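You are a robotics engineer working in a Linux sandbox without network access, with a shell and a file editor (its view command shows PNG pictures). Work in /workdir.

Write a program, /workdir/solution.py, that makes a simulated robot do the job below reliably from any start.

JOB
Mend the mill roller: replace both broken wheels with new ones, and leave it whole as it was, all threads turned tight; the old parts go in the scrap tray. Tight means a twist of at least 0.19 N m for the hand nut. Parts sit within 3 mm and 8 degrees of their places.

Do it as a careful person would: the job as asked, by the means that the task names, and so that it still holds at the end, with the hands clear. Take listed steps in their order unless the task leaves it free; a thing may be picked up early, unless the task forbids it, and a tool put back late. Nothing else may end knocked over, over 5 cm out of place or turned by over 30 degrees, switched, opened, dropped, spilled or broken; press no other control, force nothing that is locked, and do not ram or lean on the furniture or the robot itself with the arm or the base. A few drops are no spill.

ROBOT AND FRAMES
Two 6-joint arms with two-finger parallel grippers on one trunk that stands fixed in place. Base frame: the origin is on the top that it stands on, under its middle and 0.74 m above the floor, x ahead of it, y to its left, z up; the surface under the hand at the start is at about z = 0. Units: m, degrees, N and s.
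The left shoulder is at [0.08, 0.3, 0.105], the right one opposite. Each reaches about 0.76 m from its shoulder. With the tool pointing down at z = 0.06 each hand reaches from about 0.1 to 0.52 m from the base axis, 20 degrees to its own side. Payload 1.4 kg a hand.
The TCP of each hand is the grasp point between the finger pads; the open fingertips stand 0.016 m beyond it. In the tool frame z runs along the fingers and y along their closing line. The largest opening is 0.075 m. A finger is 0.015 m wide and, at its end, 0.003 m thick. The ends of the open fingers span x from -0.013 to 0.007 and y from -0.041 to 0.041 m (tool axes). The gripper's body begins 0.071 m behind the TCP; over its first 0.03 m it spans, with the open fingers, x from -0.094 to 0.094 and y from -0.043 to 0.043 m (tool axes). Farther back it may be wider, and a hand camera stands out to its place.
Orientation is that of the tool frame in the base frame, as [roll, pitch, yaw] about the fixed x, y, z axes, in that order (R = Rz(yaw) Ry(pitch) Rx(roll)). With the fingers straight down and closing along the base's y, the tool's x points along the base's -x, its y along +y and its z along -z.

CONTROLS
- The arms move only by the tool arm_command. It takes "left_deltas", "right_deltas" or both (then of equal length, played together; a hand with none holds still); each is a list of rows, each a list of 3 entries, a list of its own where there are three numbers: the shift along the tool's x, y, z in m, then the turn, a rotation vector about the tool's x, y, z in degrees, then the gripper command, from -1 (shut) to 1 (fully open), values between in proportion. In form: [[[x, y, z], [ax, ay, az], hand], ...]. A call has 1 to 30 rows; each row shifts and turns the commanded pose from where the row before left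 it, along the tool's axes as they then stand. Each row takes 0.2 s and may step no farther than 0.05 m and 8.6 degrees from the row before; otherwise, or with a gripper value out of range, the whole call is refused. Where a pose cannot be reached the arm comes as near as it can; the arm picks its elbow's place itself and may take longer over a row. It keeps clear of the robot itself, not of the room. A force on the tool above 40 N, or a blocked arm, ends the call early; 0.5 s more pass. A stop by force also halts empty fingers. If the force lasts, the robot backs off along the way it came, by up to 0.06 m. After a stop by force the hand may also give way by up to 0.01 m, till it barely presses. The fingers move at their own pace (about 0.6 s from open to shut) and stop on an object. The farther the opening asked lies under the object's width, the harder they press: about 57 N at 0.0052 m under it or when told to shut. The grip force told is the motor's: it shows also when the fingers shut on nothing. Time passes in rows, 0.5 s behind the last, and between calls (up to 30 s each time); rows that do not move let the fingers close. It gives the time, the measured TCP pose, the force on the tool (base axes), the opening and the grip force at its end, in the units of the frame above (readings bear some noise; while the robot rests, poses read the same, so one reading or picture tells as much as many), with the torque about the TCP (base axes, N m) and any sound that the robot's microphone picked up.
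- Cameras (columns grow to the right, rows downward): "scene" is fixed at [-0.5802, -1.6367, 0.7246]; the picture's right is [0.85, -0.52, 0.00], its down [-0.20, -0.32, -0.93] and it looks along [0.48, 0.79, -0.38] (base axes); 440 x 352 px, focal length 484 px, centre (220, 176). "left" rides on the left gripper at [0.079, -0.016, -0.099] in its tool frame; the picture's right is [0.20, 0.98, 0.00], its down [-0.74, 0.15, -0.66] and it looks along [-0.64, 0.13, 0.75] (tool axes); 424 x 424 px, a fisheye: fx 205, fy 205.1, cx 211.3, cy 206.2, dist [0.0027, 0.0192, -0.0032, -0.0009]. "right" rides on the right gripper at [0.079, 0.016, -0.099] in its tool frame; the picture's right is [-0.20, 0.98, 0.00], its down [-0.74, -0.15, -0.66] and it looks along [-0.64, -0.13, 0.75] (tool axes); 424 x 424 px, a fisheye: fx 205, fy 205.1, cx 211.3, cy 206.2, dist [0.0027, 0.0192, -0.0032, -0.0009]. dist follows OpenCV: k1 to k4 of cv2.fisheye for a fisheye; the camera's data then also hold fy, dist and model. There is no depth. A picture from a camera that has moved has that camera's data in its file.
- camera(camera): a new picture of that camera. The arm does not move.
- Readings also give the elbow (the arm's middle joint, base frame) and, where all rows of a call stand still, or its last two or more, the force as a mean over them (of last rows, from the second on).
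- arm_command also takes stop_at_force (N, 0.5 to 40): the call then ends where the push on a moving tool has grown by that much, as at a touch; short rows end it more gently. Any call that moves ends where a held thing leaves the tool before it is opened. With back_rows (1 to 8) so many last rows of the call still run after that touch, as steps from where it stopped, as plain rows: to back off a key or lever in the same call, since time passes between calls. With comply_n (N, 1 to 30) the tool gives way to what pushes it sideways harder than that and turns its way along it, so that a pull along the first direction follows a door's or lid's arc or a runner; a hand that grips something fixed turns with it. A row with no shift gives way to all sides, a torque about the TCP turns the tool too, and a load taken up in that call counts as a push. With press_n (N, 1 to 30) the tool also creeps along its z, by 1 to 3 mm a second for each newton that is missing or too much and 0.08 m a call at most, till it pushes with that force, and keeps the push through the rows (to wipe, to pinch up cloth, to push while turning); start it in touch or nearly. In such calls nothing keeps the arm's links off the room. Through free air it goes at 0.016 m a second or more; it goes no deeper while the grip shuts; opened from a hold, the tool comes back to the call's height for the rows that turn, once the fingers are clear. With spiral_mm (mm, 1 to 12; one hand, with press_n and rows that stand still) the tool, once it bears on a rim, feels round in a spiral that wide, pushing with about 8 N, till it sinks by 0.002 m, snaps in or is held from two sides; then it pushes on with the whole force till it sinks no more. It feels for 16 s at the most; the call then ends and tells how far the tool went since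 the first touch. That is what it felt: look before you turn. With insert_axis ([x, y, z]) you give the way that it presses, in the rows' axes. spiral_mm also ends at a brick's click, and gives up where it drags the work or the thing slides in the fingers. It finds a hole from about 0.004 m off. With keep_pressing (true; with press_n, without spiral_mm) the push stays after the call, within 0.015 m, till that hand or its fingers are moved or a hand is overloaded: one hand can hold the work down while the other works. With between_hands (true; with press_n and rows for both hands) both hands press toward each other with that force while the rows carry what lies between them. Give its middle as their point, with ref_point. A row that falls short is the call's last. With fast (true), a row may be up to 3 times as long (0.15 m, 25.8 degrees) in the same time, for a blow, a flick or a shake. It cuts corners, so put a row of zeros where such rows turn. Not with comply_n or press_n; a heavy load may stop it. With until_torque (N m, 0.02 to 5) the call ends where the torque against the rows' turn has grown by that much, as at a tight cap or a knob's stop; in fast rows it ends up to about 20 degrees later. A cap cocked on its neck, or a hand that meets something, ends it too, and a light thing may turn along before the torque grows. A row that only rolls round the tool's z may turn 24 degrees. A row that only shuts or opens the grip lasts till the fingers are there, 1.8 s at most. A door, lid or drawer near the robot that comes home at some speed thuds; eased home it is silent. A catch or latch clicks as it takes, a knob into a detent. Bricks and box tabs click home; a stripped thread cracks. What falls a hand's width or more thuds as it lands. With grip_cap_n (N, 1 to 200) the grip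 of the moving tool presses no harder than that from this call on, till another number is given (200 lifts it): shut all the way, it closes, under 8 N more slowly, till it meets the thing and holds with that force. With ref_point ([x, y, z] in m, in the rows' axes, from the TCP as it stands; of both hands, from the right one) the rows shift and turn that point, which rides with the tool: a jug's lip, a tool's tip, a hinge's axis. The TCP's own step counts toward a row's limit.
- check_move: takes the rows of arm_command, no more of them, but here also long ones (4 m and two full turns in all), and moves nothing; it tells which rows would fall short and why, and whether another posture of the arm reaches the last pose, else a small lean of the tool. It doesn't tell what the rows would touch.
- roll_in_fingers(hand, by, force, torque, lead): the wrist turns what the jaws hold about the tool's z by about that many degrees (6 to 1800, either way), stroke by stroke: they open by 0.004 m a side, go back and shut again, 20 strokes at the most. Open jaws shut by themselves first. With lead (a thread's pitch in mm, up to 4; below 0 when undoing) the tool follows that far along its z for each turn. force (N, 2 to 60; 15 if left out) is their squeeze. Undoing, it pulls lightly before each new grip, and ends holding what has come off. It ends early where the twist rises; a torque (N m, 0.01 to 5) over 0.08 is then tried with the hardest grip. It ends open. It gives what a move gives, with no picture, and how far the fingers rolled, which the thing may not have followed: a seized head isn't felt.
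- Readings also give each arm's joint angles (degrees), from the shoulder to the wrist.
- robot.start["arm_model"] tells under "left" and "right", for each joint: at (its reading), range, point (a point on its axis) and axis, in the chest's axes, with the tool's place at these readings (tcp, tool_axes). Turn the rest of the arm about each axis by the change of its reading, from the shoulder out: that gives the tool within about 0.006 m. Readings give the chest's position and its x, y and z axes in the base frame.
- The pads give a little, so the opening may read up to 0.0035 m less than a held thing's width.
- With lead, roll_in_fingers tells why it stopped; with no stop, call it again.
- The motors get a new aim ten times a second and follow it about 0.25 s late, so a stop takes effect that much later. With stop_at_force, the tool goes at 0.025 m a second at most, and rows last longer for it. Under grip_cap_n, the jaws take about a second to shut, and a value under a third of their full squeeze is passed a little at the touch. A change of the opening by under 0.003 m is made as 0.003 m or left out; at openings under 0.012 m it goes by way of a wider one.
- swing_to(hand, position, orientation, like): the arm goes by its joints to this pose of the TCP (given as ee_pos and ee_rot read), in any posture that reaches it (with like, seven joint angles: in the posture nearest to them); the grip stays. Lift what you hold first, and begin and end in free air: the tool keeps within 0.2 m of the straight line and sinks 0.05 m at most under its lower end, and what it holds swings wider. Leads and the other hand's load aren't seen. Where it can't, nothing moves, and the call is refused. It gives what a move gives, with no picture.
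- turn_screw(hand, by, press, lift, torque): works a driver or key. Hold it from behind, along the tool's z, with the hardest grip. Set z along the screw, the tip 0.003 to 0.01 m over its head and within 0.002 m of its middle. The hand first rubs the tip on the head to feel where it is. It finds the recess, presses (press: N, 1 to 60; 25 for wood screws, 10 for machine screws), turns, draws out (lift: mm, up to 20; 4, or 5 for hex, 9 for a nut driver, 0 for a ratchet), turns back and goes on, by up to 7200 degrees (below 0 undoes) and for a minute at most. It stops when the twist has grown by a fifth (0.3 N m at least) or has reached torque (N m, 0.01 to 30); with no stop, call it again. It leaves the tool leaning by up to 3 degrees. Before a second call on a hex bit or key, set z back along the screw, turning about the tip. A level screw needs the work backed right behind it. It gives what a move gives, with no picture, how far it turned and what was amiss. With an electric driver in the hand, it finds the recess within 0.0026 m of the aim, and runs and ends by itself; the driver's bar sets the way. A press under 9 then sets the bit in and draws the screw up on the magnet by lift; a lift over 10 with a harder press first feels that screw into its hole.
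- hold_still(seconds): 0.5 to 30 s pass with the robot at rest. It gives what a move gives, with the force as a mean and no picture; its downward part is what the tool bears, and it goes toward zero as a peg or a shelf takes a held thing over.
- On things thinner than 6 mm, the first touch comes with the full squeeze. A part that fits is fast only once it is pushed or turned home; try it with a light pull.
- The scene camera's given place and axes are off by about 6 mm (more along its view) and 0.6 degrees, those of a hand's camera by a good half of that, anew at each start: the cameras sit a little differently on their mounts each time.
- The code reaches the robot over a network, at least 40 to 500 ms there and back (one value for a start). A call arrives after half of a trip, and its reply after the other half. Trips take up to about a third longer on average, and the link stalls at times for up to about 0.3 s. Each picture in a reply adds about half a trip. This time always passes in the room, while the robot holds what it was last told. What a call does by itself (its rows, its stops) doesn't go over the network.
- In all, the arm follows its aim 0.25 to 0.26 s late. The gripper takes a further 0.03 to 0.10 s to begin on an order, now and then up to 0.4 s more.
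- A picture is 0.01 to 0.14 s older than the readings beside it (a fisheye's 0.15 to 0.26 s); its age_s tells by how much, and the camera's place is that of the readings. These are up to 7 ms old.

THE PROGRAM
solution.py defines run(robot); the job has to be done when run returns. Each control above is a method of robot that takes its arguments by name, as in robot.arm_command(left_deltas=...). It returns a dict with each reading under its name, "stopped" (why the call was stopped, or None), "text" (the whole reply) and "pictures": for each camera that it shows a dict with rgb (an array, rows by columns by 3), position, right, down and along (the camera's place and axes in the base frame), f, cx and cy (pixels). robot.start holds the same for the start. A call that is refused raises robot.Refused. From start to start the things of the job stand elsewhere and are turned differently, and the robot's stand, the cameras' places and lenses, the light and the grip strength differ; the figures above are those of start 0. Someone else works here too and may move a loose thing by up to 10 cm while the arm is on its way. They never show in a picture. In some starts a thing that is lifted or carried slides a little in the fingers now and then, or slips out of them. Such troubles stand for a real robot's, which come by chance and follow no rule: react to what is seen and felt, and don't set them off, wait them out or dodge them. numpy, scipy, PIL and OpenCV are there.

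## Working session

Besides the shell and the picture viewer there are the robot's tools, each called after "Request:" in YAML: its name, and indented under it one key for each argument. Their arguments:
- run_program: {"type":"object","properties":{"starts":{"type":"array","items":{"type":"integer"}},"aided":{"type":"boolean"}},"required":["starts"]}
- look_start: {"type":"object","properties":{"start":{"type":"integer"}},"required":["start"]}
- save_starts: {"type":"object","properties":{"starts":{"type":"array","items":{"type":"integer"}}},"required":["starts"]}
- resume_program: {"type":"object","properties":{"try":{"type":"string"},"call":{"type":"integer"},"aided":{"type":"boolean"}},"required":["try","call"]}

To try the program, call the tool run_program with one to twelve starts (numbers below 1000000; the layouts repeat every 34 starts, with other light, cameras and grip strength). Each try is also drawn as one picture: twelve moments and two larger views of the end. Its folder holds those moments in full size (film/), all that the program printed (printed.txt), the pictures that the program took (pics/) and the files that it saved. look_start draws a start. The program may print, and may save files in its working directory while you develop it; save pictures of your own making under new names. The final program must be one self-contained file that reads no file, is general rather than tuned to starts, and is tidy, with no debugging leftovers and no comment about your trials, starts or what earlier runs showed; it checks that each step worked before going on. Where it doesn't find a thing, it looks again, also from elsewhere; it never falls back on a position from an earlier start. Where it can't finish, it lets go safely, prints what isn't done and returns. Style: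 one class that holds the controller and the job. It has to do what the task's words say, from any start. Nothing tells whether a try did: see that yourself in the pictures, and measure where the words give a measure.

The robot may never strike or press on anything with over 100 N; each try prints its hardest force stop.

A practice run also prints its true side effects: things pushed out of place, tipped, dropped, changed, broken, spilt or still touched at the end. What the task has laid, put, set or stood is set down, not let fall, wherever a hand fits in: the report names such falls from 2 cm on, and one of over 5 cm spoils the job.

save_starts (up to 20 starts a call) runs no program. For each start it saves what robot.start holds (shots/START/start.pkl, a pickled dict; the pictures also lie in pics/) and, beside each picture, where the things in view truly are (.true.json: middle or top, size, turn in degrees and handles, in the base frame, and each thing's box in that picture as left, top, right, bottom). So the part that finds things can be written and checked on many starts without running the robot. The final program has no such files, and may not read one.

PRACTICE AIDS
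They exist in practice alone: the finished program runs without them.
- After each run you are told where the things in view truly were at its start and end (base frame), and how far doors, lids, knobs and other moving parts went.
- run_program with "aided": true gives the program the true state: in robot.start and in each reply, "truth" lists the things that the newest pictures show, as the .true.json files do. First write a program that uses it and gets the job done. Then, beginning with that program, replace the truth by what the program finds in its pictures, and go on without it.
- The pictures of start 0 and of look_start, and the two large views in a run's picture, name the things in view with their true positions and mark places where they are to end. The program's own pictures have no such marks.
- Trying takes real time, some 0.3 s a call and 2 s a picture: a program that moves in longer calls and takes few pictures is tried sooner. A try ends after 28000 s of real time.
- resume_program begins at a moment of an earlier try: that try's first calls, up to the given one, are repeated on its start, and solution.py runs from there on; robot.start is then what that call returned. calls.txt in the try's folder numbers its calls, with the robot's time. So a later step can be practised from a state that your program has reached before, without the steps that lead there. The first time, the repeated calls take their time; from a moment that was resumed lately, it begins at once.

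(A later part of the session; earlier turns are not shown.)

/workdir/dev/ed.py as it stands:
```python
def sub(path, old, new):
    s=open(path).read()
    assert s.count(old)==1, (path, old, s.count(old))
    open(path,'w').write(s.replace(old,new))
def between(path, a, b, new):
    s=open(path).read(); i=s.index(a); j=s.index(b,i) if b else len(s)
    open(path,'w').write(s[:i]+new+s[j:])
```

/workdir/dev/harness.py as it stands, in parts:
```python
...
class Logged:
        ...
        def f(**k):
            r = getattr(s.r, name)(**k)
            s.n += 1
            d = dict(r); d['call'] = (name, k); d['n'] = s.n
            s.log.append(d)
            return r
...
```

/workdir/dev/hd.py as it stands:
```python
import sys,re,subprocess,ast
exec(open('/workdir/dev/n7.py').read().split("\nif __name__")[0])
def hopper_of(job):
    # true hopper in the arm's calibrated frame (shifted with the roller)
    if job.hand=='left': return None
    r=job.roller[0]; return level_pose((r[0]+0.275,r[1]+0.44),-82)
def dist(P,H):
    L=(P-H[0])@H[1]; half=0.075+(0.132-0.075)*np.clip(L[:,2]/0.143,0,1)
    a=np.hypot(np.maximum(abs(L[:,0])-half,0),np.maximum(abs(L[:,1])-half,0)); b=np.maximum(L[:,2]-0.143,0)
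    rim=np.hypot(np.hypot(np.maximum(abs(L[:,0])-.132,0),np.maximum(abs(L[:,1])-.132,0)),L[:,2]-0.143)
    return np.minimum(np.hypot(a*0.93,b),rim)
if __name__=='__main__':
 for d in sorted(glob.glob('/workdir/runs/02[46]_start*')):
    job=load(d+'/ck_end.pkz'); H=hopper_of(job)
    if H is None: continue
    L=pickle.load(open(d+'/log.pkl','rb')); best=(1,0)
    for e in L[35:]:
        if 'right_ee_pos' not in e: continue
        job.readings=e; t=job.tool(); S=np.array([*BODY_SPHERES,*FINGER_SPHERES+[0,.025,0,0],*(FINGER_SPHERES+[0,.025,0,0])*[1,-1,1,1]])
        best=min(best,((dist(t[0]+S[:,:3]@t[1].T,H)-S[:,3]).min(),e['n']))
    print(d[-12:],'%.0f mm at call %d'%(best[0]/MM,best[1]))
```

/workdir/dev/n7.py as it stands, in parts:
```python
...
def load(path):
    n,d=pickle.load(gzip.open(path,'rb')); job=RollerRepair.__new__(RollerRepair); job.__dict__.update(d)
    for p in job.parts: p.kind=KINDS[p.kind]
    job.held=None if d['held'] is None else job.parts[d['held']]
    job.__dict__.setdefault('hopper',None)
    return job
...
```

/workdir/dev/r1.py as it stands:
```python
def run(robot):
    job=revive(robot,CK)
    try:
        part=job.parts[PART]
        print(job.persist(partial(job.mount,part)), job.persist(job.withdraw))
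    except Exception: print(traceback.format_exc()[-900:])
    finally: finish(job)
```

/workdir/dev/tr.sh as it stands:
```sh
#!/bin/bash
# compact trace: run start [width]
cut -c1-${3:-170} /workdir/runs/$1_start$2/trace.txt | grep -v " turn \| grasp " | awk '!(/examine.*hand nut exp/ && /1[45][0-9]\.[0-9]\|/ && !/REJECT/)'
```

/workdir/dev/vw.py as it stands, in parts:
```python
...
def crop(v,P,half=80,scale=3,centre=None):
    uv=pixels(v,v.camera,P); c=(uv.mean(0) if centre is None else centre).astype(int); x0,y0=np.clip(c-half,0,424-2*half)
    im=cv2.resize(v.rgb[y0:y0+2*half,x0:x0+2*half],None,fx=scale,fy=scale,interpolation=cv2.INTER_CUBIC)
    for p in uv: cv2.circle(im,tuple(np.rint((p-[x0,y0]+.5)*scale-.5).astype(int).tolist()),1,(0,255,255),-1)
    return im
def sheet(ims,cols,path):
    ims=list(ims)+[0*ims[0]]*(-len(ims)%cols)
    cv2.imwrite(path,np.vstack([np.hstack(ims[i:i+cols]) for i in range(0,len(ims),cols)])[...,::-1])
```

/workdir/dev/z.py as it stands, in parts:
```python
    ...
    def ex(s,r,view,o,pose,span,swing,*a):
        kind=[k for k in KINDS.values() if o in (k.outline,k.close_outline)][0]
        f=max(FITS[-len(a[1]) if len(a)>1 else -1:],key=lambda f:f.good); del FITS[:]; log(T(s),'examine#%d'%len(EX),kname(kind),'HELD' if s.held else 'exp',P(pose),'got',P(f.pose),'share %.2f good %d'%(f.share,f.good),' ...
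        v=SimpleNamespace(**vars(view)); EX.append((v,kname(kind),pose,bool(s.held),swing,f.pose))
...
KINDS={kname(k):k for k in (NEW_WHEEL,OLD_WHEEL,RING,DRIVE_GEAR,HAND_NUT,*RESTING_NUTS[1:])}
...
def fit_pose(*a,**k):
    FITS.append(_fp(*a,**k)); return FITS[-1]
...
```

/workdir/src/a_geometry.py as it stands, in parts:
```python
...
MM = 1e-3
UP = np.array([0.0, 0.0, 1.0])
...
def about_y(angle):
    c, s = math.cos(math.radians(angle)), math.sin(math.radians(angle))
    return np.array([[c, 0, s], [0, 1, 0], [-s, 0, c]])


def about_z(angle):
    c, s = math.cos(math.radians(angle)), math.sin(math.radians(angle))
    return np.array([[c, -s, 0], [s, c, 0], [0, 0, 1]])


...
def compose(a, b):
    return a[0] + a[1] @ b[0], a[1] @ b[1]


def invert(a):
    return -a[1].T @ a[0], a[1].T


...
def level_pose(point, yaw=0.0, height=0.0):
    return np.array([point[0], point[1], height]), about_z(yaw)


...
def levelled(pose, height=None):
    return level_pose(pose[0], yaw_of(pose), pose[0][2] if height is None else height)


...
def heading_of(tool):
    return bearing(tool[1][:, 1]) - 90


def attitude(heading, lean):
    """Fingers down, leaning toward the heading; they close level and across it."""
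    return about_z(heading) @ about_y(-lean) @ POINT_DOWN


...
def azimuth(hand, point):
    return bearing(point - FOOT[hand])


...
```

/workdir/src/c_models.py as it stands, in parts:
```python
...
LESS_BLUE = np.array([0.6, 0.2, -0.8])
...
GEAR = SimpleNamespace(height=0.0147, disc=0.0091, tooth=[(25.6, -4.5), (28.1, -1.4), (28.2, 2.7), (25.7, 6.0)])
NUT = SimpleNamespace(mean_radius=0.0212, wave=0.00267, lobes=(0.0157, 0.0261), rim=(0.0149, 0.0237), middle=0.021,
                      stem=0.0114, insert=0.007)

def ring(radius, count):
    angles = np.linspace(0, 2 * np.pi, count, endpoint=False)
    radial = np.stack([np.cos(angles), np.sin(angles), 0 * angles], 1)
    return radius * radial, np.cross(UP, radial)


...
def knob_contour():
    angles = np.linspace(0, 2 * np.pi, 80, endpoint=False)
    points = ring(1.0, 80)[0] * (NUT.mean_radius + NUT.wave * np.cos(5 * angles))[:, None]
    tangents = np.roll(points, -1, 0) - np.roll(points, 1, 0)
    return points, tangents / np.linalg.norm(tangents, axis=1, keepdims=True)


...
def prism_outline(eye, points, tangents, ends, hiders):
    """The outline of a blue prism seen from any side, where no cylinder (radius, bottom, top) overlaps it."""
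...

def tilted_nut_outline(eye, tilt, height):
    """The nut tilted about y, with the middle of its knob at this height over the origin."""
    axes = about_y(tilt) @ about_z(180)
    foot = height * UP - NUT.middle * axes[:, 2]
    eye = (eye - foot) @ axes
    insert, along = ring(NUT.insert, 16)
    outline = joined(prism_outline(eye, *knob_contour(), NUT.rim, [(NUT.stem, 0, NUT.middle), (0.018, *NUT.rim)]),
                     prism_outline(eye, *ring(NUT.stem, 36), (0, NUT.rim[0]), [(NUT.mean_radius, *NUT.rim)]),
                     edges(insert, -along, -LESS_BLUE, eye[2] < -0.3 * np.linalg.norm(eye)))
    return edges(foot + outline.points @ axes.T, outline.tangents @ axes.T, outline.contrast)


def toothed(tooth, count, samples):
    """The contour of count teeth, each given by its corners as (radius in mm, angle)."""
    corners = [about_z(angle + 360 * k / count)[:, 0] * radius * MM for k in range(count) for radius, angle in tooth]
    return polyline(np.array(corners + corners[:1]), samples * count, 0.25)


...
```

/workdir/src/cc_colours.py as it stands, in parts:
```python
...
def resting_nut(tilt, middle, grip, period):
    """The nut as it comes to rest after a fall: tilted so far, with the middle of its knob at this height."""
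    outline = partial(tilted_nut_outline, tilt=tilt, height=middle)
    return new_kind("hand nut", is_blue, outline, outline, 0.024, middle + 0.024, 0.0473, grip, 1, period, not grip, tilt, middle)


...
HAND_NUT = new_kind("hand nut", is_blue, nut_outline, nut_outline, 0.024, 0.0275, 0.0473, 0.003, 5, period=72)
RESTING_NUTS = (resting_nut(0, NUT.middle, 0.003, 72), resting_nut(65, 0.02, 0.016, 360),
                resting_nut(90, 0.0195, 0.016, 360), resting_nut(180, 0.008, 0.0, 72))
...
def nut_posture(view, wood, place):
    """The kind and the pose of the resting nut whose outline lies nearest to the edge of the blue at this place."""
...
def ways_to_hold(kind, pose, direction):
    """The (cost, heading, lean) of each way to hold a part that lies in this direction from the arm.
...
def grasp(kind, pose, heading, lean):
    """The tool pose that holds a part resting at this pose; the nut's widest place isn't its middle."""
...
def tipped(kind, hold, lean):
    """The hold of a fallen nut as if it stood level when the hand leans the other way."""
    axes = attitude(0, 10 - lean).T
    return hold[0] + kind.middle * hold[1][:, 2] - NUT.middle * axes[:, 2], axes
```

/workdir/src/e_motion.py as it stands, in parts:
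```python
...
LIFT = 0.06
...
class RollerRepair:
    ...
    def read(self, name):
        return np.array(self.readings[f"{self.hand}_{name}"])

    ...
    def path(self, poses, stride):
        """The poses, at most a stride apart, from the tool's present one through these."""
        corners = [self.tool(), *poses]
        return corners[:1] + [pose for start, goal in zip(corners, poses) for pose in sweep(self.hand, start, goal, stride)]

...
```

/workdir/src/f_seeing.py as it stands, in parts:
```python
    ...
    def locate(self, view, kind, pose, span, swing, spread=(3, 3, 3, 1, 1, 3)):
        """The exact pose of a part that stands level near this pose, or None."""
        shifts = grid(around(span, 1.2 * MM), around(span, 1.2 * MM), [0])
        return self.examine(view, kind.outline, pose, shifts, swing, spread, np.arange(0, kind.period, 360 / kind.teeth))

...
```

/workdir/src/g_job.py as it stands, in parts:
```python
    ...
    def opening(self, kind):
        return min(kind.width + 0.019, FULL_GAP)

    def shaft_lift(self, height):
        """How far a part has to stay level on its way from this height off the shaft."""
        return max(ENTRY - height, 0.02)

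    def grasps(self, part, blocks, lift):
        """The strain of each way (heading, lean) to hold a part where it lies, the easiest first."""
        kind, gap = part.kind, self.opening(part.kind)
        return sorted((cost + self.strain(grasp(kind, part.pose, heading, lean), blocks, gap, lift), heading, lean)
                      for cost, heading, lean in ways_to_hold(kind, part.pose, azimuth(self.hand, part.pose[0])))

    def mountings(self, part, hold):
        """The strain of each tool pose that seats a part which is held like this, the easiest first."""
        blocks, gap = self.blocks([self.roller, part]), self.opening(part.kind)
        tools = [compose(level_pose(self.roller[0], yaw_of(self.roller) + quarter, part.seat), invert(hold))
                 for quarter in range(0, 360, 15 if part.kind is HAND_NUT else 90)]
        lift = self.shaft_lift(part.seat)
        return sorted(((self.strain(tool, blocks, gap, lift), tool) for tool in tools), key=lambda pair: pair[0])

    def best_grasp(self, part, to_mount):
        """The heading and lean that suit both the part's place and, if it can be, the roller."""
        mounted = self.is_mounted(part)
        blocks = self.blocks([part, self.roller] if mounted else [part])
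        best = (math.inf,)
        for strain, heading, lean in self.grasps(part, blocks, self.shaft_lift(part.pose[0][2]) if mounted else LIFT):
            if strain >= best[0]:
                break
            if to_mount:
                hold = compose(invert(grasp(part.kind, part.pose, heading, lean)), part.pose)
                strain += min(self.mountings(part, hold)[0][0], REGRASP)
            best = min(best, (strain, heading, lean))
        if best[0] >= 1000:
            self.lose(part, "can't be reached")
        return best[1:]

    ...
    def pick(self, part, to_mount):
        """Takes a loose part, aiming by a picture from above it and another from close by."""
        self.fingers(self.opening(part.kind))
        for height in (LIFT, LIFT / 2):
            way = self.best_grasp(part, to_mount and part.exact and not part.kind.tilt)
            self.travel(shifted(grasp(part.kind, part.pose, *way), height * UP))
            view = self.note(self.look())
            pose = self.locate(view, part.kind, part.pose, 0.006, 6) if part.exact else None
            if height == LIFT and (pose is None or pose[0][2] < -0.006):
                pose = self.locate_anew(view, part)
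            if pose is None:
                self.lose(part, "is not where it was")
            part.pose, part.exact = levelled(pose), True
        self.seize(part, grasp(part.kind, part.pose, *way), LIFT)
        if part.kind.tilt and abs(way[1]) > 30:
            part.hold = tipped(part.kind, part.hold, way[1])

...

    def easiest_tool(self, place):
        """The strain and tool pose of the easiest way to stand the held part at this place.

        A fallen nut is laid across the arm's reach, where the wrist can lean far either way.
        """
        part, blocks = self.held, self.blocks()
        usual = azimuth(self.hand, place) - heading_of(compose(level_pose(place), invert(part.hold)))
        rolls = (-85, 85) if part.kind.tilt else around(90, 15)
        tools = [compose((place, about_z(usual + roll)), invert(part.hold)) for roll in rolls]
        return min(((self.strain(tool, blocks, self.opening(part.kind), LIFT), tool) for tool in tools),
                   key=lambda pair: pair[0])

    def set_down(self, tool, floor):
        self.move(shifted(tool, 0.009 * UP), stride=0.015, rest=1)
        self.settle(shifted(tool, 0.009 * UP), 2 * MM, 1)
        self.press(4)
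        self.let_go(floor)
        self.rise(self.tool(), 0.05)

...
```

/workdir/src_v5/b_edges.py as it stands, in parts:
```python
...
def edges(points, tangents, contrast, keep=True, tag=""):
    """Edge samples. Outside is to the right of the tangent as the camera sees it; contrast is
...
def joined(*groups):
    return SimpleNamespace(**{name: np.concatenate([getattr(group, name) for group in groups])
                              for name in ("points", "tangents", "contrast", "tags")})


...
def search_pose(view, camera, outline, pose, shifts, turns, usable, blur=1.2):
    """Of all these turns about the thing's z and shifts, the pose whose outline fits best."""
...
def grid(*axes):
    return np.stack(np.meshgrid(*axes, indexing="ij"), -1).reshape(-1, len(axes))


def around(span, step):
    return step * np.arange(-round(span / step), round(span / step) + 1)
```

```bash
cd /workdir && cut -c1-190 runs/028_start46/trace.txt | head -40; cat > /tmp/v1.py <<'E'
exec(open('/workdir/dev/vw.py').read())
import sys
EX=pickle.load(open(sys.argv[1]+'/ex.pkl','rb'))
ims=[]
for v,k,pose,held,sw,got in [EX[int(i)] for i in sys.argv[2:]]:
    o=KINDS[k].outline
    P=o(compose(invert(got),v.camera)[0]).points@got[1].T+got[0]
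    ims.append(crop(v,P,45,4))
sheet(ims,4,'/workdir/pics/ex.png')
E
python3 /tmp/v1.py runs/028_start46 0 1 2 3 4 5 6 7
```

```text
 432  806s == mount hand nut 0
 433  807s grasp hand nut roll -13 lean 15
 435  811s examine#0 hand nut 180 exp (195.3 -14.0 1.4|15.0 t0.0) got (195.1 -14.1 1.6|15.1 t0.6) share 0.93 good 100 
 435  811s grasp hand nut roll -14 lean 45
 437  816s examine#1 hand nut 180 exp (195.1 -14.1 1.6|15.1 t0.0) got (192.8 -18.0 -1.7|11.5 t0.8) share 0.60 good 60 
 443  825s press (2,) {'rows': 5}  [ 0.8  1.9 -0.8]
 444  826s take gap 47.2 at (192.8 -18.0 0.8|11.5 t0.0) hold [ 1.77  0.   20.68]
 450  838s press (4,) {} (103.5 -23.7 8.1|-6.0 t1.9) [-0.5  0.6  4.2]
 452  841s == mount hand nut 0
 453  842s grasp hand nut roll 21 lean 20
 455  847s examine#2 hand nut 90 exp (103.6 -24.3 2.8|169.4 t0.0) got (103.3 -27.7 5.9|170.3 t1.7) share 0.66 good 72 
 455  847s grasp hand nut roll 89 lean 5
 457  855s examine#3 hand nut 90 exp (103.3 -27.7 5.9|170.3 t0.0) got (105.6 -23.1 6.8|173.7 t0.3) share 0.89 good 102 
 462  862s take gap 47.5 at (105.6 -23.1 6.8|173.7 t0.0) hold [ 1.12  0.   31.75]
 468  872s press (4,) {} (195.2 -10.4 6.8|153.4 t0.1) [0.6 2.1 6. ]
 470  875s == mount hand nut 0
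 471  876s grasp hand nut roll -20 lean 15
 473  881s examine#4 hand nut 90 exp (192.6 -11.7 3.4|154.7 t0.0) got (189.9 -12.8 6.3|154.8 t1.8) share 0.72 good 82 
 473  881s grasp hand nut roll 89 lean -35
 475  890s examine#5 hand nut 90 exp (189.9 -12.8 6.3|154.8 t0.0) got (190.9 -10.9 6.4|151.4 t0.7) share 0.40 good 41 REJECT
 475  890s TROUBLE the hand nut is not where it was
 475  890s == mount hand nut 0
 478  896s find hand nut (202.0 -6.5 0.0|0.0 t0.0)
 479  898s grasp hand nut roll -28 lean 15
 481  901s examine#6 hand nut 90 exp (191.6 -11.3 4.1|153.8 t0.0) got (189.4 -12.1 6.6|154.2 t1.5) share 0.72 good 81 
 481  901s grasp hand nut roll 88 lean -35
 483  909s examine#7 hand nut 90 exp (189.4 -12.1 6.6|154.2 t0.0) got (192.4 -11.5 8.8|150.0 t2.5) share 0.41 good 42 REJECT
 483  909s TROUBLE the hand nut is not where it was
 483  909s == mount hand nut 0
 486  916s find hand nut (201.7 -6.4 0.0|0.0 t0.0)
 487  917s grasp hand nut roll -28 lean 15
 489  920s examine#8 hand nut 90 exp (191.1 -11.3 4.2|154.4 t0.0) got (188.9 -12.2 6.9|154.0 t2.0) share 0.72 good 83 
 489  920s grasp hand nut roll 88 lean -35
 491  928s examine#9 hand nut 90 exp (188.9 -12.2 6.9|154.0 t0.0) got (192.2 -12.0 9.8|154.4 t2.0) share 0.36 good 37 REJECT
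 491  928s TROUBLE the hand nut is not where it was
 491  928s == mount hand nut 0
 494  934s find hand nut (201.8 -6.6 0.0|0.0 t0.0)
 495  936s grasp hand nut roll -28 lean 15
 497  939s examine#10 hand nut 90 exp (190.9 -11.2 4.6|154.7 t0.0) got (189.3 -11.9 6.6|154.4 t1.4) share 0.73 good 82 
 497  939s grasp hand nut roll 89 lean -35
```

View /workdir/pics/ex.png

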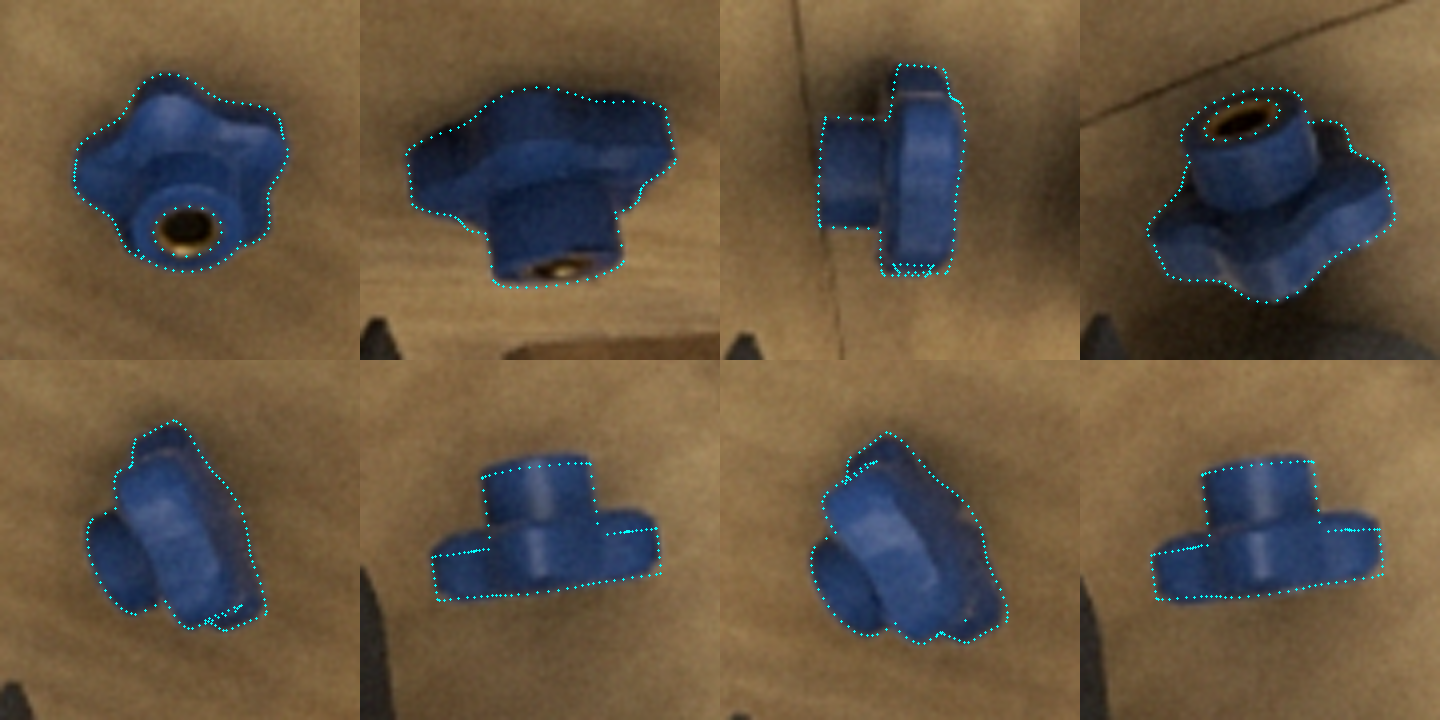

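```bash
cd /workdir && ./dev/tr.sh 026 46 150 | grep "press (4\|press (2\|take gap\|examine" | sed -n 1,40p | cut -c1-140; cat > /tmp/n3.py <<'E'
exec(open('/workdir/dev/vw.py').read())
EA=pickle.load(open('/workdir/runs/026_start46/ex.pkl','rb')); EB=pickle.load(open('/workdir/runs/028_start46/ex.pkl','rb'))
P=dict(mid=20.0,flat=3.5,rho=3.0,stem=11.4,insert=7.0,r=21.2)
def model(eye,P,tilt,h):
    axes = about_y(tilt) @ about_z(180); mid=P['mid']*MM
    foot = h * UP - mid * axes[:, 2]
    eye = (eye - foot) @ axes
    s=abs(eye[2]-mid)/np.linalg.norm(eye-mid*UP); half=MM*(P['flat']+P['rho']*math.sqrt((1-s)/(1+s)))
    insert, along = ring(P['insert']*MM, 16); L=(mid-half,mid+half); st=P['stem']*MM
    kp,kt=knob_contour(); kp=kp*P['r']/21.2
    outline = joined(prism_outline(eye, kp,kt, L, [(st, 0, mid), (0.018, *L)]),
                     prism_outline(eye, *ring(st, 36), (0, L[0]), [(NUT.mean_radius, *L)]),
                     edges(insert, -along, -LESS_BLUE, eye[2] < -0.3 * np.linalg.norm(eye)))
    return edges(foot + outline.points @ axes.T, outline.tangents @ axes.T, outline.contrast)
cases=[(EA[i][0],level_pose((0.1175,-0.093),28),180,0.007) for i in (37,38,42,46,50)]+[(EA[i][0],EA[i][5],0,0.02) for i in (35,36)]
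cases+=[(EB[i][0],levelled(EB[i][5],0.0),180,0.007) for i in (0,1)]+[(EB[i][0],levelled(EB[i][5],0.003),90,0.0195) for i in (2,3,4,5,7,9)]
C=[]
for v,p,t,h in cases:
    o=partial(model,P=P,tilt=t,h=h)
    p=search_pose(v,v.camera,o,p,grid(around(.006,1*MM),around(.006,1*MM),[0]),around(6,3),v.usable)
    C.append((v,levelled(fit_pose(v,v.camera,o,p,(3,3,3,1,1,3),v.usable).pose),t,h))
def fits(P): return [fit_pose(v,v.camera,partial(model,P=P,tilt=t,h=h),p,(3,3,3,1,1,3),v.usable) for v,p,t,h in C]
def score(P): return np.array([f.share for f in fits(P)])
best=score(P); print(best.round(2).tolist())
for step in (0.8,0.4,0.4,0.2):
    for k in ('mid','flat','rho','stem','insert'):
        for s in (-1,1):
            while True:
                Q={**P,k:round(P[k]+s*step,2)}; sc=score(Q)
                if sc.mean()>best.mean()+0.002: P,best=Q,sc
                else: break
    print(P,best.round(2).tolist())
print([round(float(f.pose[0][2]/MM),1) for f in fits(P)])
E
python3 /tmp/n3.py
```

```text
 127  246s examine#12 hand nut exp (232.3 -144.2 154.3|173.4 t0.0) got (230.5 -144.1 155.0|170.8 t0.2) share 0.45 good 35 REJECT
 188  365s take gap 47.4 at (231.6 -145.0 162.0|-41.6 t0.2) hold [ 4.03  0.   20.01]
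 194  376s press (4,) {} (132.5 -30.1 0.6|-68.4 t0.1) [-0.6 -0.6  1. ]
 206  395s take gap 55.0 at (232.4 -144.3 133.0|-89.3 t0.0) hold [ 1.75  0.   20.38]
 211  406s press (4,) {} (231.0 -4.0 1.0|-87.0 t0.5) [-0.8 -1.6  5.1]
 221  422s take gap 28.8 at (232.4 -144.3 123.0|-89.3 t0.0) hold [ 1.24  0.   20.39]
 226  433s press (4,) {} (278.7 -281.2 1.4|-142.1 t0.2) [0.1 0.5 1.3]
 238  452s press (2,) {'rows': 5}  [0.9 0.1 0.5]
 239  454s take gap 30.7 at (232.4 -144.3 108.8|-89.3 t0.0) hold [ 1.53  0.   24.79]
 245  467s press (4,) {} (206.0 -477.9 8.5|162.4 t0.3) [-0.6 -0.5  8.5]
 256  486s take gap 28.8 at (232.4 -144.3 96.5|-89.3 t0.0) hold [ 1.38  0.   20.71]
 262  499s press (4,) {} (122.4 54.0 0.6|-51.6 t0.1) [0.6 1.2 6.7]
 273  518s press (2,) {'rows': 5}  [0.7 0.6 0.6]
 274  520s take gap 30.9 at (232.4 -144.3 82.8|-89.3 t0.0) hold [ 2.08  0.   24.37]
 279  532s press (4,) {} (204.6 -408.6 8.7|161.2 t0.2) [0.9 0.1 3.2]
 284  543s examine#20 new wheel exp (267.3 74.2 0.0|0.0 t0.0) got (269.8 75.5 1.7|9.1 t0.8) share 0.85 good 88 
 286  546s examine#21 new wheel exp (269.8 75.5 1.7|9.1 t0.0) got (269.5 75.2 2.0|10.0 t0.8) share 0.88 good 89 
 292  555s press (2,) {'rows': 5}  [-3.4 -4.6 -0.9]
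 293  556s take gap 30.9 at (269.5 75.2 4.6|10.0 t0.0) hold [ 2.58  0.   24.67]
 296  563s examine#22 new wheel HELD (231.1 -147.0 170.1|0.5 t0.2) got (231.4 -146.0 167.0|-0.1 t0.2) share 0.73 good 85 
 310  587s examine#23 spacer exp (122.4 54.0 0.0|-51.6 t0.0) got (122.3 55.3 -0.5|-52.1 t0.7) share 0.93 good 71 
 312  589s examine#24 spacer exp (122.3 55.3 -0.5|-52.1 t0.0) got (123.6 55.0 -0.5|-52.9 t0.4) share 0.97 good 74 
 314  593s take gap 28.8 at (123.6 55.0 -0.5|-52.9 t0.0) hold [ 1.55 -0.   19.91]
 317  600s examine#25 spacer HELD (234.5 -145.6 170.9|-89.7 t0.5) got (233.1 -146.5 173.2|-85.7 t2.4) share 0.89 good 54 
 331  624s examine#26 new wheel exp (411.6 21.0 0.0|0.0 t0.0) got (413.4 21.7 2.0|27.2 t0.3) share 0.95 good 95 
 333  626s examine#27 new wheel exp (413.4 21.7 2.0|27.2 t0.0) got (414.2 20.4 2.6|27.1 t0.5) share 0.89 good 86 
 339  635s press (2,) {'rows': 5}  [3.4 3.9 1.2]
 340  636s take gap 30.7 at (414.2 20.4 4.0|27.1 t0.0) hold [ 2.28 -0.   25.61]
 343  643s examine#28 new wheel HELD (233.4 -144.1 172.0|90.2 t0.6) got (234.5 -141.4 170.9|91.0 t1.0) share 0.81 good 91 
 356  685s examine#29 spacer exp (278.7 -281.2 0.0|-142.1 t0.0) got (280.3 -280.1 -0.9|-141.7 t0.4) share 0.91 good 69 
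 358  688s examine#30 spacer exp (280.3 -280.1 -0.9|-141.7 t0.0) got (279.6 -279.7 -0.3|-140.4 t0.5) share 0.96 good 73 
 363  695s take gap 29.0 at (279.6 -279.7 -0.3|-140.4 t0.0) hold [ 1.58 -0.   20.01]
 366  701s examine#31 spacer HELD (231.5 -144.5 172.6|-89.8 t0.4) got (231.3 -144.6 174.1|-91.1 t0.4) share 0.92 good 55 
 379  722s examine#32 gear exp (231.0 -4.0 0.0|-87.0 t0.0) got (230.3 -3.5 0.3|-87.6 t1.0) share 0.93 good 87 
 381  724s examine#33 gear exp (230.3 -3.5 0.3|-87.6 t0.0) got (230.2 -4.3 1.2|-87.7 t1.4) share 0.89 good 85 
 386  732s take gap 55.0 at (230.2 -4.3 1.2|-87.7 t0.0) hold [ 2.21 -0.   20.79]
 389  738s examine#34 gear HELD (231.7 -145.0 171.4|-89.6 t0.3) got (231.6 -144.8 171.6|-89.3 t1.2) share 0.89 good 75 
 401  757s examine#35 hand nut exp (132.5 -30.1 0.0|-68.4 t0.0) got (131.5 -31.9 -0.3|-68.4 t0.8) share 0.92 good 61 
 403  760s examine#36 hand nut exp (131.5 -31.9 -0.3|-68.4 t0.0) got (132.4 -32.2 0.2|-68.3 t0.4) share 0.89 good 59 
 408  767s take gap 47.0 at (132.4 -32.2 0.2|-68.3 t0.0) hold [ 2.93  0.   19.27]
[0.87, 0.76, 0.86, 0.78, 0.57, 0.28, 0.3, 0.93, 0.71, 0.61, 0.78, 0.75, 0.77, 0.78, 0.82]
{'mid': 19.2, 'flat': 3.5, 'rho': 3.0, 'stem': 11.4, 'insert': 7.0, 'r': 21.2} [0.89, 0.84, 0.87, 0.76, 0.6, 0.28, 0.29, 0.93, 0.69, 0.61, 0.72, 0.75, 0.81, 0.82, 0.82]
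{'mid': 19.6, 'flat': 3.1, 'rho': 3.0, 'stem': 11.4, 'insert': 7.0, 'r': 21.2} [0.88, 0.9, 0.85, 0.79, 0.69, 0.32, 0.32, 0.94, 0.79, 0.64, 0.87, 0.8, 0.74, 0.73, 0.72]
{'mid': 19.6, 'flat': 3.1, 'rho': 3.0, 'stem': 11.4, 'insert': 7.0, 'r': 21.2} [0.88, 0.9, 0.85, 0.79, 0.69, 0.32, 0.32, 0.94, 0.79, 0.64, 0.87, 0.8, 0.74, 0.73, 0.72]
{'mid': 19.6, 'flat': 3.1, 'rho': 3.0, 'stem': 11.4, 'insert': 7.0, 'r': 21.2} [0.88, 0.9, 0.85, 0.79, 0.69, 0.32, 0.32, 0.94, 0.79, 0.64, 0.87, 0.8, 0.74, 0.73, 0.72]
[4.2, 3.0, 3.7, 5.8, -0.5, -4.0, -0.6, 4.5, 0.0, 5.6, 5.7, 5.3, 6.3, 6.7, 6.6]
```

```bash
cd /workdir && sed -i 's/^P=dict(.*/P=dict(mid=20.3,flat=3.2,rho=3.1,stem=11.8,insert=7.2,r=22.0)/; s/(EA\[i\]\[0\],EA\[i\]\[5\],0,0.02)/(EA[i][0],compose(EA[i][5],level_pose((0,0),36)),0,0.0203)/; s/for step in (0.8,0.4,0.4,0.2)/for step in (0.4,0.2)/' /tmp/n3.py && python3 /tmp/n3.py
```

```text
[0.87, 0.89, 0.85, 0.79, 0.69, 0.9, 0.8, 0.93, 0.75, 0.64, 0.8, 0.72, 0.74, 0.72, 0.71]
{'mid': 20.3, 'flat': 2.8, 'rho': 3.1, 'stem': 11.8, 'insert': 7.2, 'r': 22.0} [0.87, 0.91, 0.86, 0.78, 0.7, 0.92, 0.79, 0.93, 0.73, 0.65, 0.84, 0.71, 0.73, 0.73, 0.73]
{'mid': 20.3, 'flat': 2.8, 'rho': 3.1, 'stem': 11.6, 'insert': 7.2, 'r': 22.0} [0.87, 0.9, 0.86, 0.78, 0.69, 0.93, 0.78, 0.92, 0.76, 0.65, 0.81, 0.73, 0.76, 0.74, 0.76]
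[-0.7, -0.0, 0.5, 2.0, -2.2, -1.5, -0.5, 0.0, -1.4, 1.7, 2.0, 1.1, 2.0, 1.9, 2.2]
```

```bash
cd /workdir && cat > /tmp/e3.py <<'E'
import sys; sys.path.insert(0,'/workdir/dev')
from ed import *
p='/workdir/src/c_models.py'
between(p,"NUT = SimpleNamespace(","\n\ndef ring","NUT = SimpleNamespace(mean_radius=0.0212, wave=0.00267, lobes=(0.0157, 0.0261), middle=0.0203, stem=0.0117, insert=0.0072)\n")
between(p,"def tilted_nut_outline","def toothed",'''def tilted_nut_outline(eye, tilt, height):
    """The nut tilted about y, with the middle of its knob at this height over the origin."""
    axes = about_y(tilt) @ about_z(180)
    foot = height * UP - NUT.middle * axes[:, 2]
    eye = (eye - foot) @ axes
    # The knob's edge is rounded, so it looks the thinner the more its face is turned to the eye.
    steepness = abs(eye[2] - NUT.middle) / np.linalg.norm(eye - NUT.middle * UP)
    rim = NUT.middle + np.array([-0.003, 0.003]) * (1 + math.sqrt((1 - steepness) / (1 + steepness)))
    knob, tangents = knob_contour()
    insert, along = ring(NUT.insert, 16)
    outline = joined(prism_outline(eye, 1.04 * knob, tangents, rim, [(NUT.stem, 0, NUT.middle), (0.018, *rim)]),
                     prism_outline(eye, *ring(NUT.stem, 36), (0, rim[0]), [(NUT.mean_radius, *rim)]),
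                     edges(insert, -along, -LESS_BLUE, eye[2] < -0.3 * np.linalg.norm(eye)))
    return edges(foot + outline.points @ axes.T, outline.tangents @ axes.T, outline.contrast)


''')
p='/workdir/src/cc_colours.py'
between(p,"RESTING_NUTS = ","LEANS = ","""NUT_ON_SIDE = resting_nut(90, 0.02, 0.016, 360)
RESTING_NUTS = (resting_nut(0, NUT.middle, 0.003, 72), resting_nut(65, 0.02, 0.016, 360), NUT_ON_SIDE,
                resting_nut(180, 0.007, 0.0, 72))
""")
sub(p,"axes = attitude(0, 10 - lean).T","axes = attitude(0 if lean < 0 else 180, 10 - lean).T")
p='/workdir/src/g_job.py'
sub(p,"part.hold = tipped(part.kind, part.hold, way[1])","part.kind, part.hold = NUT_ON_SIDE, tipped(part.kind, part.hold, way[1])")
sub(p,"def grasps(self, part, blocks, lift):","def grasps(self, kind, pose, blocks, lift):")
between(p,'''        """The strain of each way (heading, lean) to hold a part where it lies''',"    def mountings",'''        """The strain of each way (heading, lean) to hold a part at this pose, the easiest first."""
        return sorted((cost + self.strain(grasp(kind, pose, heading, lean), blocks, self.opening(kind), lift), heading, lean)
                      for cost, heading, lean in ways_to_hold(kind, pose, azimuth(self.hand, pose[0])))

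''')
sub(p,"""        best = (math.inf,)
        for strain, heading, lean in self.grasps(part, blocks, self.shaft_lift(part.pose[0][2]) if mounted else LIFT):
""","""        lift = self.shaft_lift(part.pose[0][2]) if mounted else LIFT
        best = (math.inf,)
        for strain, heading, lean in self.grasps(part.kind, part.pose, blocks, lift):
""")
between(p,"    def easiest_tool","    def set_down",'''    def easiest_tool(self, place):
        """The strain and tool pose of the easiest way to stand the held part at this place.

        A fallen nut is laid across the arm's reach, where the wrist can lean far to take it again.
        """
        kind, hold, blocks = self.held.kind, self.held.hold, self.blocks()
        usual = azimuth(self.hand, place) - heading_of(compose(level_pose(place), invert(hold)))
        options = []
        for roll in (-85, 85) if kind.tilt else around(90, 15):
            pose = place, about_z(usual + roll)
            tool = compose(pose, invert(hold))
            retaking = self.grasps(kind, pose, blocks, LIFT)[0][0] if kind.tilt else 0
            options.append((self.strain(tool, blocks, self.opening(kind), LIFT) + retaking, tool))
        return min(options, key=lambda option: option[0])

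''')
E
python3 /tmp/e3.py; ./mk.sh dev/z.py dev/r1.py /tmp/ck.py; cat /tmp/ck.py
```

```text
CK='/workdir/runs/027_start46/ck_mount0_432.pkz'; PART=0
```

Request:
resume_program:
  try: "027_start46"
  call: 432

```text
start 46: the program ran to its end; ended at 1343 s after 311 calls; force stops 0; side effects: none; picture: runs/029_start46/film.png
truly, at the start (base frame, m): crusher wheel middle [0.225, -0.15, 0.034], turned -90.0 degrees; crusher wheel middle [0.225, -0.15, 0.061], turned -90.0 degrees; crusher wheel middle [0.407, 0.015, 0.009], turned 116.0 degrees; crusher wheel middle [0.263, 0.073, 0.009], turned 9.0 degrees; drive gear middle [0.225, -0.15, 0.141], turned -90.0 degrees; hand nut middle [0.223, -0.15, 0.163], turned -90.0 degrees; broken wheel middle [0.225, -0.15, 0.088], turned -90.0 degrees; broken wheel middle [0.225, -0.15, 0.115], turned -90.0 degrees; scrap top [0.19, -0.45, 0.004], turned -90.0 degrees; leaflet middle [0.5, -0.28, 0.133], turned -93.0 degrees; apple mill hopper middle [0.5, 0.29, 0.072], turned -82.0 degrees; scrap tray middle [0.19, -0.45, 0.015], turned -90.0 degrees
truly, at the end (base frame, m): crusher wheel middle [0.225, -0.15, 0.034], turned -90.0 degrees; crusher wheel middle [0.225, -0.15, 0.061], turned -90.0 degrees; crusher wheel middle [0.225, -0.15, 0.115], turned -180.0 degrees; crusher wheel middle [0.225, -0.15, 0.088], turned 0.0 degrees; drive gear middle [0.225, -0.15, 0.141], turned -89.0 degrees; broken wheel middle [0.196, -0.485, 0.013], turned 162.0 degrees; scrap top [0.19, -0.45, 0.004], turned -90.0 degrees; scrap tray middle [0.19, -0.45, 0.015], turned -90.0 degrees; leaflet middle [0.5, -0.28, 0.133], turned -93.0 degrees; apple mill hopper middle [0.5, 0.29, 0.072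], turned -82.0 degrees
Trying again: the hand nut is not where it was
Trying again: the hand nut is not where it was
Trying again: the hand nut is not where it was
Trying again: the hand nut is not where it was
Trying again: the hand nut is not where it was
Trying again: the hand nut is not where it was
Trying again: the hand nut is not where it was
Trying again: the hand nut is not where it was
Trying again: the hand nut is not where it was
Trying again: the hand nut is not where it was
False True
```

```bash
cd /workdir && cut -c1-170 runs/029_start46/trace.txt | head -40; python3 /tmp/v1.py runs/029_start46 0 1 2 3 4 5 6 7
```

```text
 432  806s == mount hand nut 0
 433  807s grasp hand nut roll -13 lean 15
 435  811s examine#0 hand nut 180 exp (197.9 -11.5 -0.4|15.2 t0.0) got (198.0 -11.5 -0.5|15.2 t0.6) share 0.91 good 99 
 435  811s grasp hand nut roll -13 lean 45
 437  816s examine#1 hand nut 180 exp (198.0 -11.5 -0.5|15.2 t0.0) got (197.4 -13.4 -1.4|13.5 t0.4) share 0.75 good 76 
 443  825s press (2,) {'rows': 5}  [ 0.3 -0.9 -0.9]
 444  827s take gap 47.2 at (197.4 -13.4 0.6|13.5 t0.0) hold [ 1.75  0.   20.53]
 451  848s press (4,) {} (207.6 -628.8 2.5|-159.2 t2.1) [0.6 0.  4.5]
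 453  850s == mount hand nut 0
 454  852s grasp hand nut roll 15 lean 15
 456  855s examine#2 hand nut 90 exp (212.1 -633.1 1.9|-160.7 t0.0) got (210.0 -629.9 5.2|-158.5 t0.8) share 0.71 good 81 
 456  855s grasp hand nut roll -93 lean -35
 458  864s examine#3 hand nut 90 exp (210.0 -629.9 5.2|-158.5 t0.0) got (210.2 -630.0 7.5|-159.6 t3.3) share 0.77 good 79 
 461  869s take gap 47.0 at (210.2 -630.0 7.5|-159.6 t0.0) hold [-15.48  -0.    29.39]
 466  881s press (4,) {} (148.2 -649.2 3.2|-159.6 t1.6) [ 1.4 -0.8  4.9]
 468  884s == mount hand nut 0
 469  886s grasp hand nut roll -12 lean 15
 471  889s examine#4 hand nut exp (150.5 -650.5 2.0|-14.2 t0.0) got (155.0 -652.1 1.8|-7.6 t0.1) share 0.29 good 20 REJECT
 471  889s TROUBLE the hand nut is not where it was
 471  889s == mount hand nut 0
 486  913s survey tray (204.4 -443.7 0.0|90.0 t0.0)
 498  934s survey tray (202.1 -442.8 0.0|90.0 t0.0)
 498  934s find hand nut (152.2 -652.6 0.0|0.0 t0.0)
 499  936s grasp hand nut roll 3 lean 20
 501  939s examine#5 hand nut exp (149.3 -650.2 2.1|-14.5 t0.0) got (143.9 -650.7 2.2|-19.3 t0.3) share 0.28 good 19 REJECT
 501  939s TROUBLE the hand nut is not where it was
 501  939s == mount hand nut 0
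 516  962s survey tray (204.3 -443.9 0.0|90.0 t0.0)
 528  983s survey tray (201.9 -442.9 0.0|90.0 t0.0)
 528  983s find hand nut (152.0 -652.6 0.0|0.0 t0.0)
 529  985s grasp hand nut roll 3 lean 20
 531  988s examine#6 hand nut exp (150.0 -650.6 1.6|-14.0 t0.0) got (145.7 -652.8 0.8|-21.0 t0.3) share 0.28 good 19 REJECT
 531  988s TROUBLE the hand nut is not where it was
 531  988s == mount hand nut 0
 546 1011s survey tray (204.5 -443.9 0.0|90.0 t0.0)
 558 1033s survey tray (201.9 -443.1 0.0|90.0 t0.0)
 558 1033s find hand nut (151.9 -652.8 0.0|0.0 t0.0)
 559 1035s grasp hand nut roll 3 lean 20
 561 1038s examine#7 hand nut exp (150.8 -650.0 2.1|-14.3 t0.0) got (146.6 -651.6 1.2|-22.9 t0.2) share 0.25 good 17 REJECT
 561 1038s TROUBLE the hand nut is not where it was
```

View /workdir/pics/ex.png

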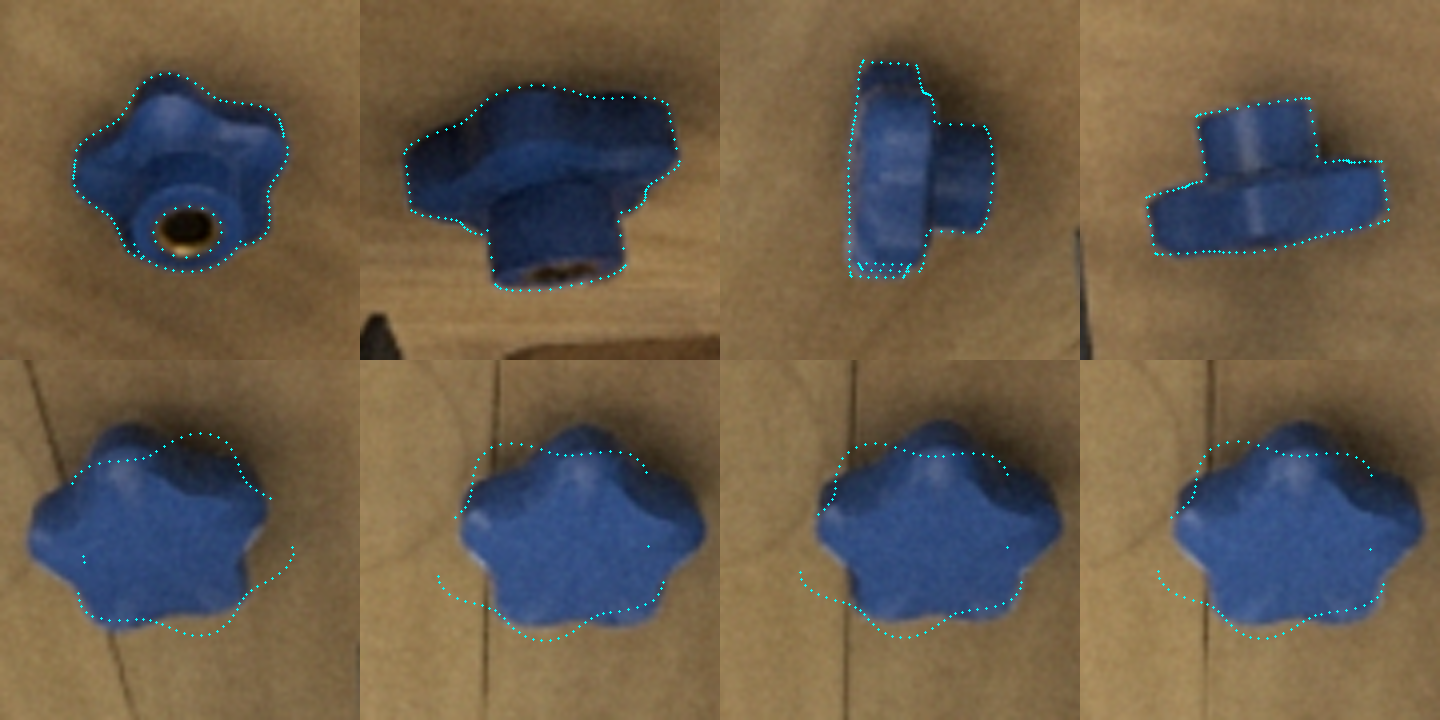

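```bash
cd /workdir && cat > /tmp/e4.py <<'E'
import sys; sys.path.insert(0,'/workdir/dev')
from ed import *
p='/workdir/src/f_seeing.py'
between(p,"        if part.kind.colour is not is_blue:","    def seen_hold",'''        if part.kind.colour is is_blue:
            part.kind, pose = nut_posture(view, self.wood, pose[0])
        return self.locate(view, part.kind, pose, 0.01, 6 if part.kind.tilt else part.kind.period / 2)

''')
E
python3 /tmp/e4.py; echo "CK='/workdir/runs/029_start46/ck_mount0_468.pkz'; PART=0" > /tmp/ck.py; ./mk.sh dev/z.py dev/r1.py /tmp/ck.py
```

```text
(no output)
```

Request:
resume_program:
  try: "029_start46"
  call: 468

```text
start 46: the program ran to its end; ended at 1227 s after 163 calls; force stops 0; side effects: none; picture: runs/030_start46/film.png
truly, at the start (base frame, m): crusher wheel middle [0.225, -0.15, 0.034], turned -90.0 degrees; crusher wheel middle [0.225, -0.15, 0.061], turned -90.0 degrees; crusher wheel middle [0.407, 0.015, 0.009], turned 116.0 degrees; crusher wheel middle [0.263, 0.073, 0.009], turned 9.0 degrees; drive gear middle [0.225, -0.15, 0.141], turned -90.0 degrees; hand nut middle [0.223, -0.15, 0.163], turned -90.0 degrees; broken wheel middle [0.225, -0.15, 0.088], turned -90.0 degrees; broken wheel middle [0.225, -0.15, 0.115], turned -90.0 degrees; scrap top [0.19, -0.45, 0.004], turned -90.0 degrees; leaflet middle [0.5, -0.28, 0.133], turned -93.0 degrees; apple mill hopper middle [0.5, 0.29, 0.072], turned -82.0 degrees; scrap tray middle [0.19, -0.45, 0.015], turned -90.0 degrees
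truly, at the end (base frame, m): crusher wheel middle [0.225, -0.15, 0.034], turned -90.0 degrees; crusher wheel middle [0.225, -0.15, 0.061], turned -90.0 degrees; crusher wheel middle [0.225, -0.15, 0.115], turned -180.0 degrees; crusher wheel middle [0.225, -0.15, 0.088], turned 0.0 degrees; drive gear middle [0.225, -0.15, 0.141], turned -89.0 degrees; hand nut middle [0.227, -0.149, 0.163], turned 116.0 degrees; broken wheel middle [0.196, -0.485, 0.013], turned 162.0 degrees; scrap top [0.19, -0.45, 0.004], turned -90.0 degrees; leaflet middle [0.5, -0.28, 0.133], turned -93.0 degrees; scrap tray middle [0.19, -0.45, 0.015], turned -90.0 degrees; apple mill hopper middle [0.5, 0.29, 0.072], turned -82.0 degrees
True True
```

```bash
cd /workdir && cat summ.py | head -40; python3 summ.py 5 13; ls shots | tr '\n' ' '
```

```text
import json,glob,pickle,os
import sys
for s in ([int(a) for a in sys.argv[1:]] or list(range(35))+[41]):
    if not os.path.exists(f'shots/{s}/start.pkl'): continue
    th={}
    for c in ['scene','left','right']:
        t=json.load(open(f'shots/{s}/pics/000_{c}.true.json'))
        for x in t['things']:
            k=(x['name'],str(x.get('centre',x.get('top'))))
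            if k not in th: th[k]=x
    d=pickle.load(open(f'shots/{s}/start.pkl','rb'))
    T=list(th.values())
    st=[x for x in T if x['name']=='broken wheel']
    loose=[(x['centre'][:2],x['yaw']) for x in T if x['name']=='crusher wheel' and x['centre'][2]<0.02]
    g=lambda n:[(x['centre'][:2],x['yaw']) for x in T if x['name']==n]
    print(s,'R',d['right_ee_pos'][:2],'L',d['left_ee_pos'][:2],'stack',st[0]['centre'][:2] if st else None,st[0]['yaw'] if st else None,[x['centre'][2] for x in st],'new',loose,'tray',g('scrap tray'),'leaf',g('leaflet'),'hop',g('apple mill hopper'), set(x['name'] for x in T)-{'crusher wheel','broken wheel','spacer','drive gear','hand nut','scrap','scrap tray','leaflet','apple mill hopper'})
5 R [0.3995, -0.2968] L [0.3087, 0.2974] stack [0.225, -0.15] -90.0 [0.088, 0.115] new [([0.314, -0.021], 30.0), ([0.323, 0.073], 162.0)] tray [([0.19, -0.45], -90.0)] leaf [([0.514, -0.365], -90.0)] hop [([0.5, 0.29], -82.0)] set()
13 R [0.3072, -0.2977] L [0.3068, 0.2979] stack [0.225, -0.15] -90.0 [0.088, 0.115] new [([0.218, -0.016], 90.0), ([0.275, 0.156], 74.0)] tray [([0.19, -0.45], -90.0)] leaf [([0.447, -0.473], -76.0)] hop [([0.5, 0.29], -82.0)] set()
0 1 10 1000 109 11 12 13 14 143 15 16 17 177 18 19 2 20 2001 21 22 23 24 25 26 27 28 29 3 30 3002 31 32 33 34 36 4 4003 41 46 48 5 5004 51 54 56 58 6 6005 7006 8 8007 9 9008 
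```

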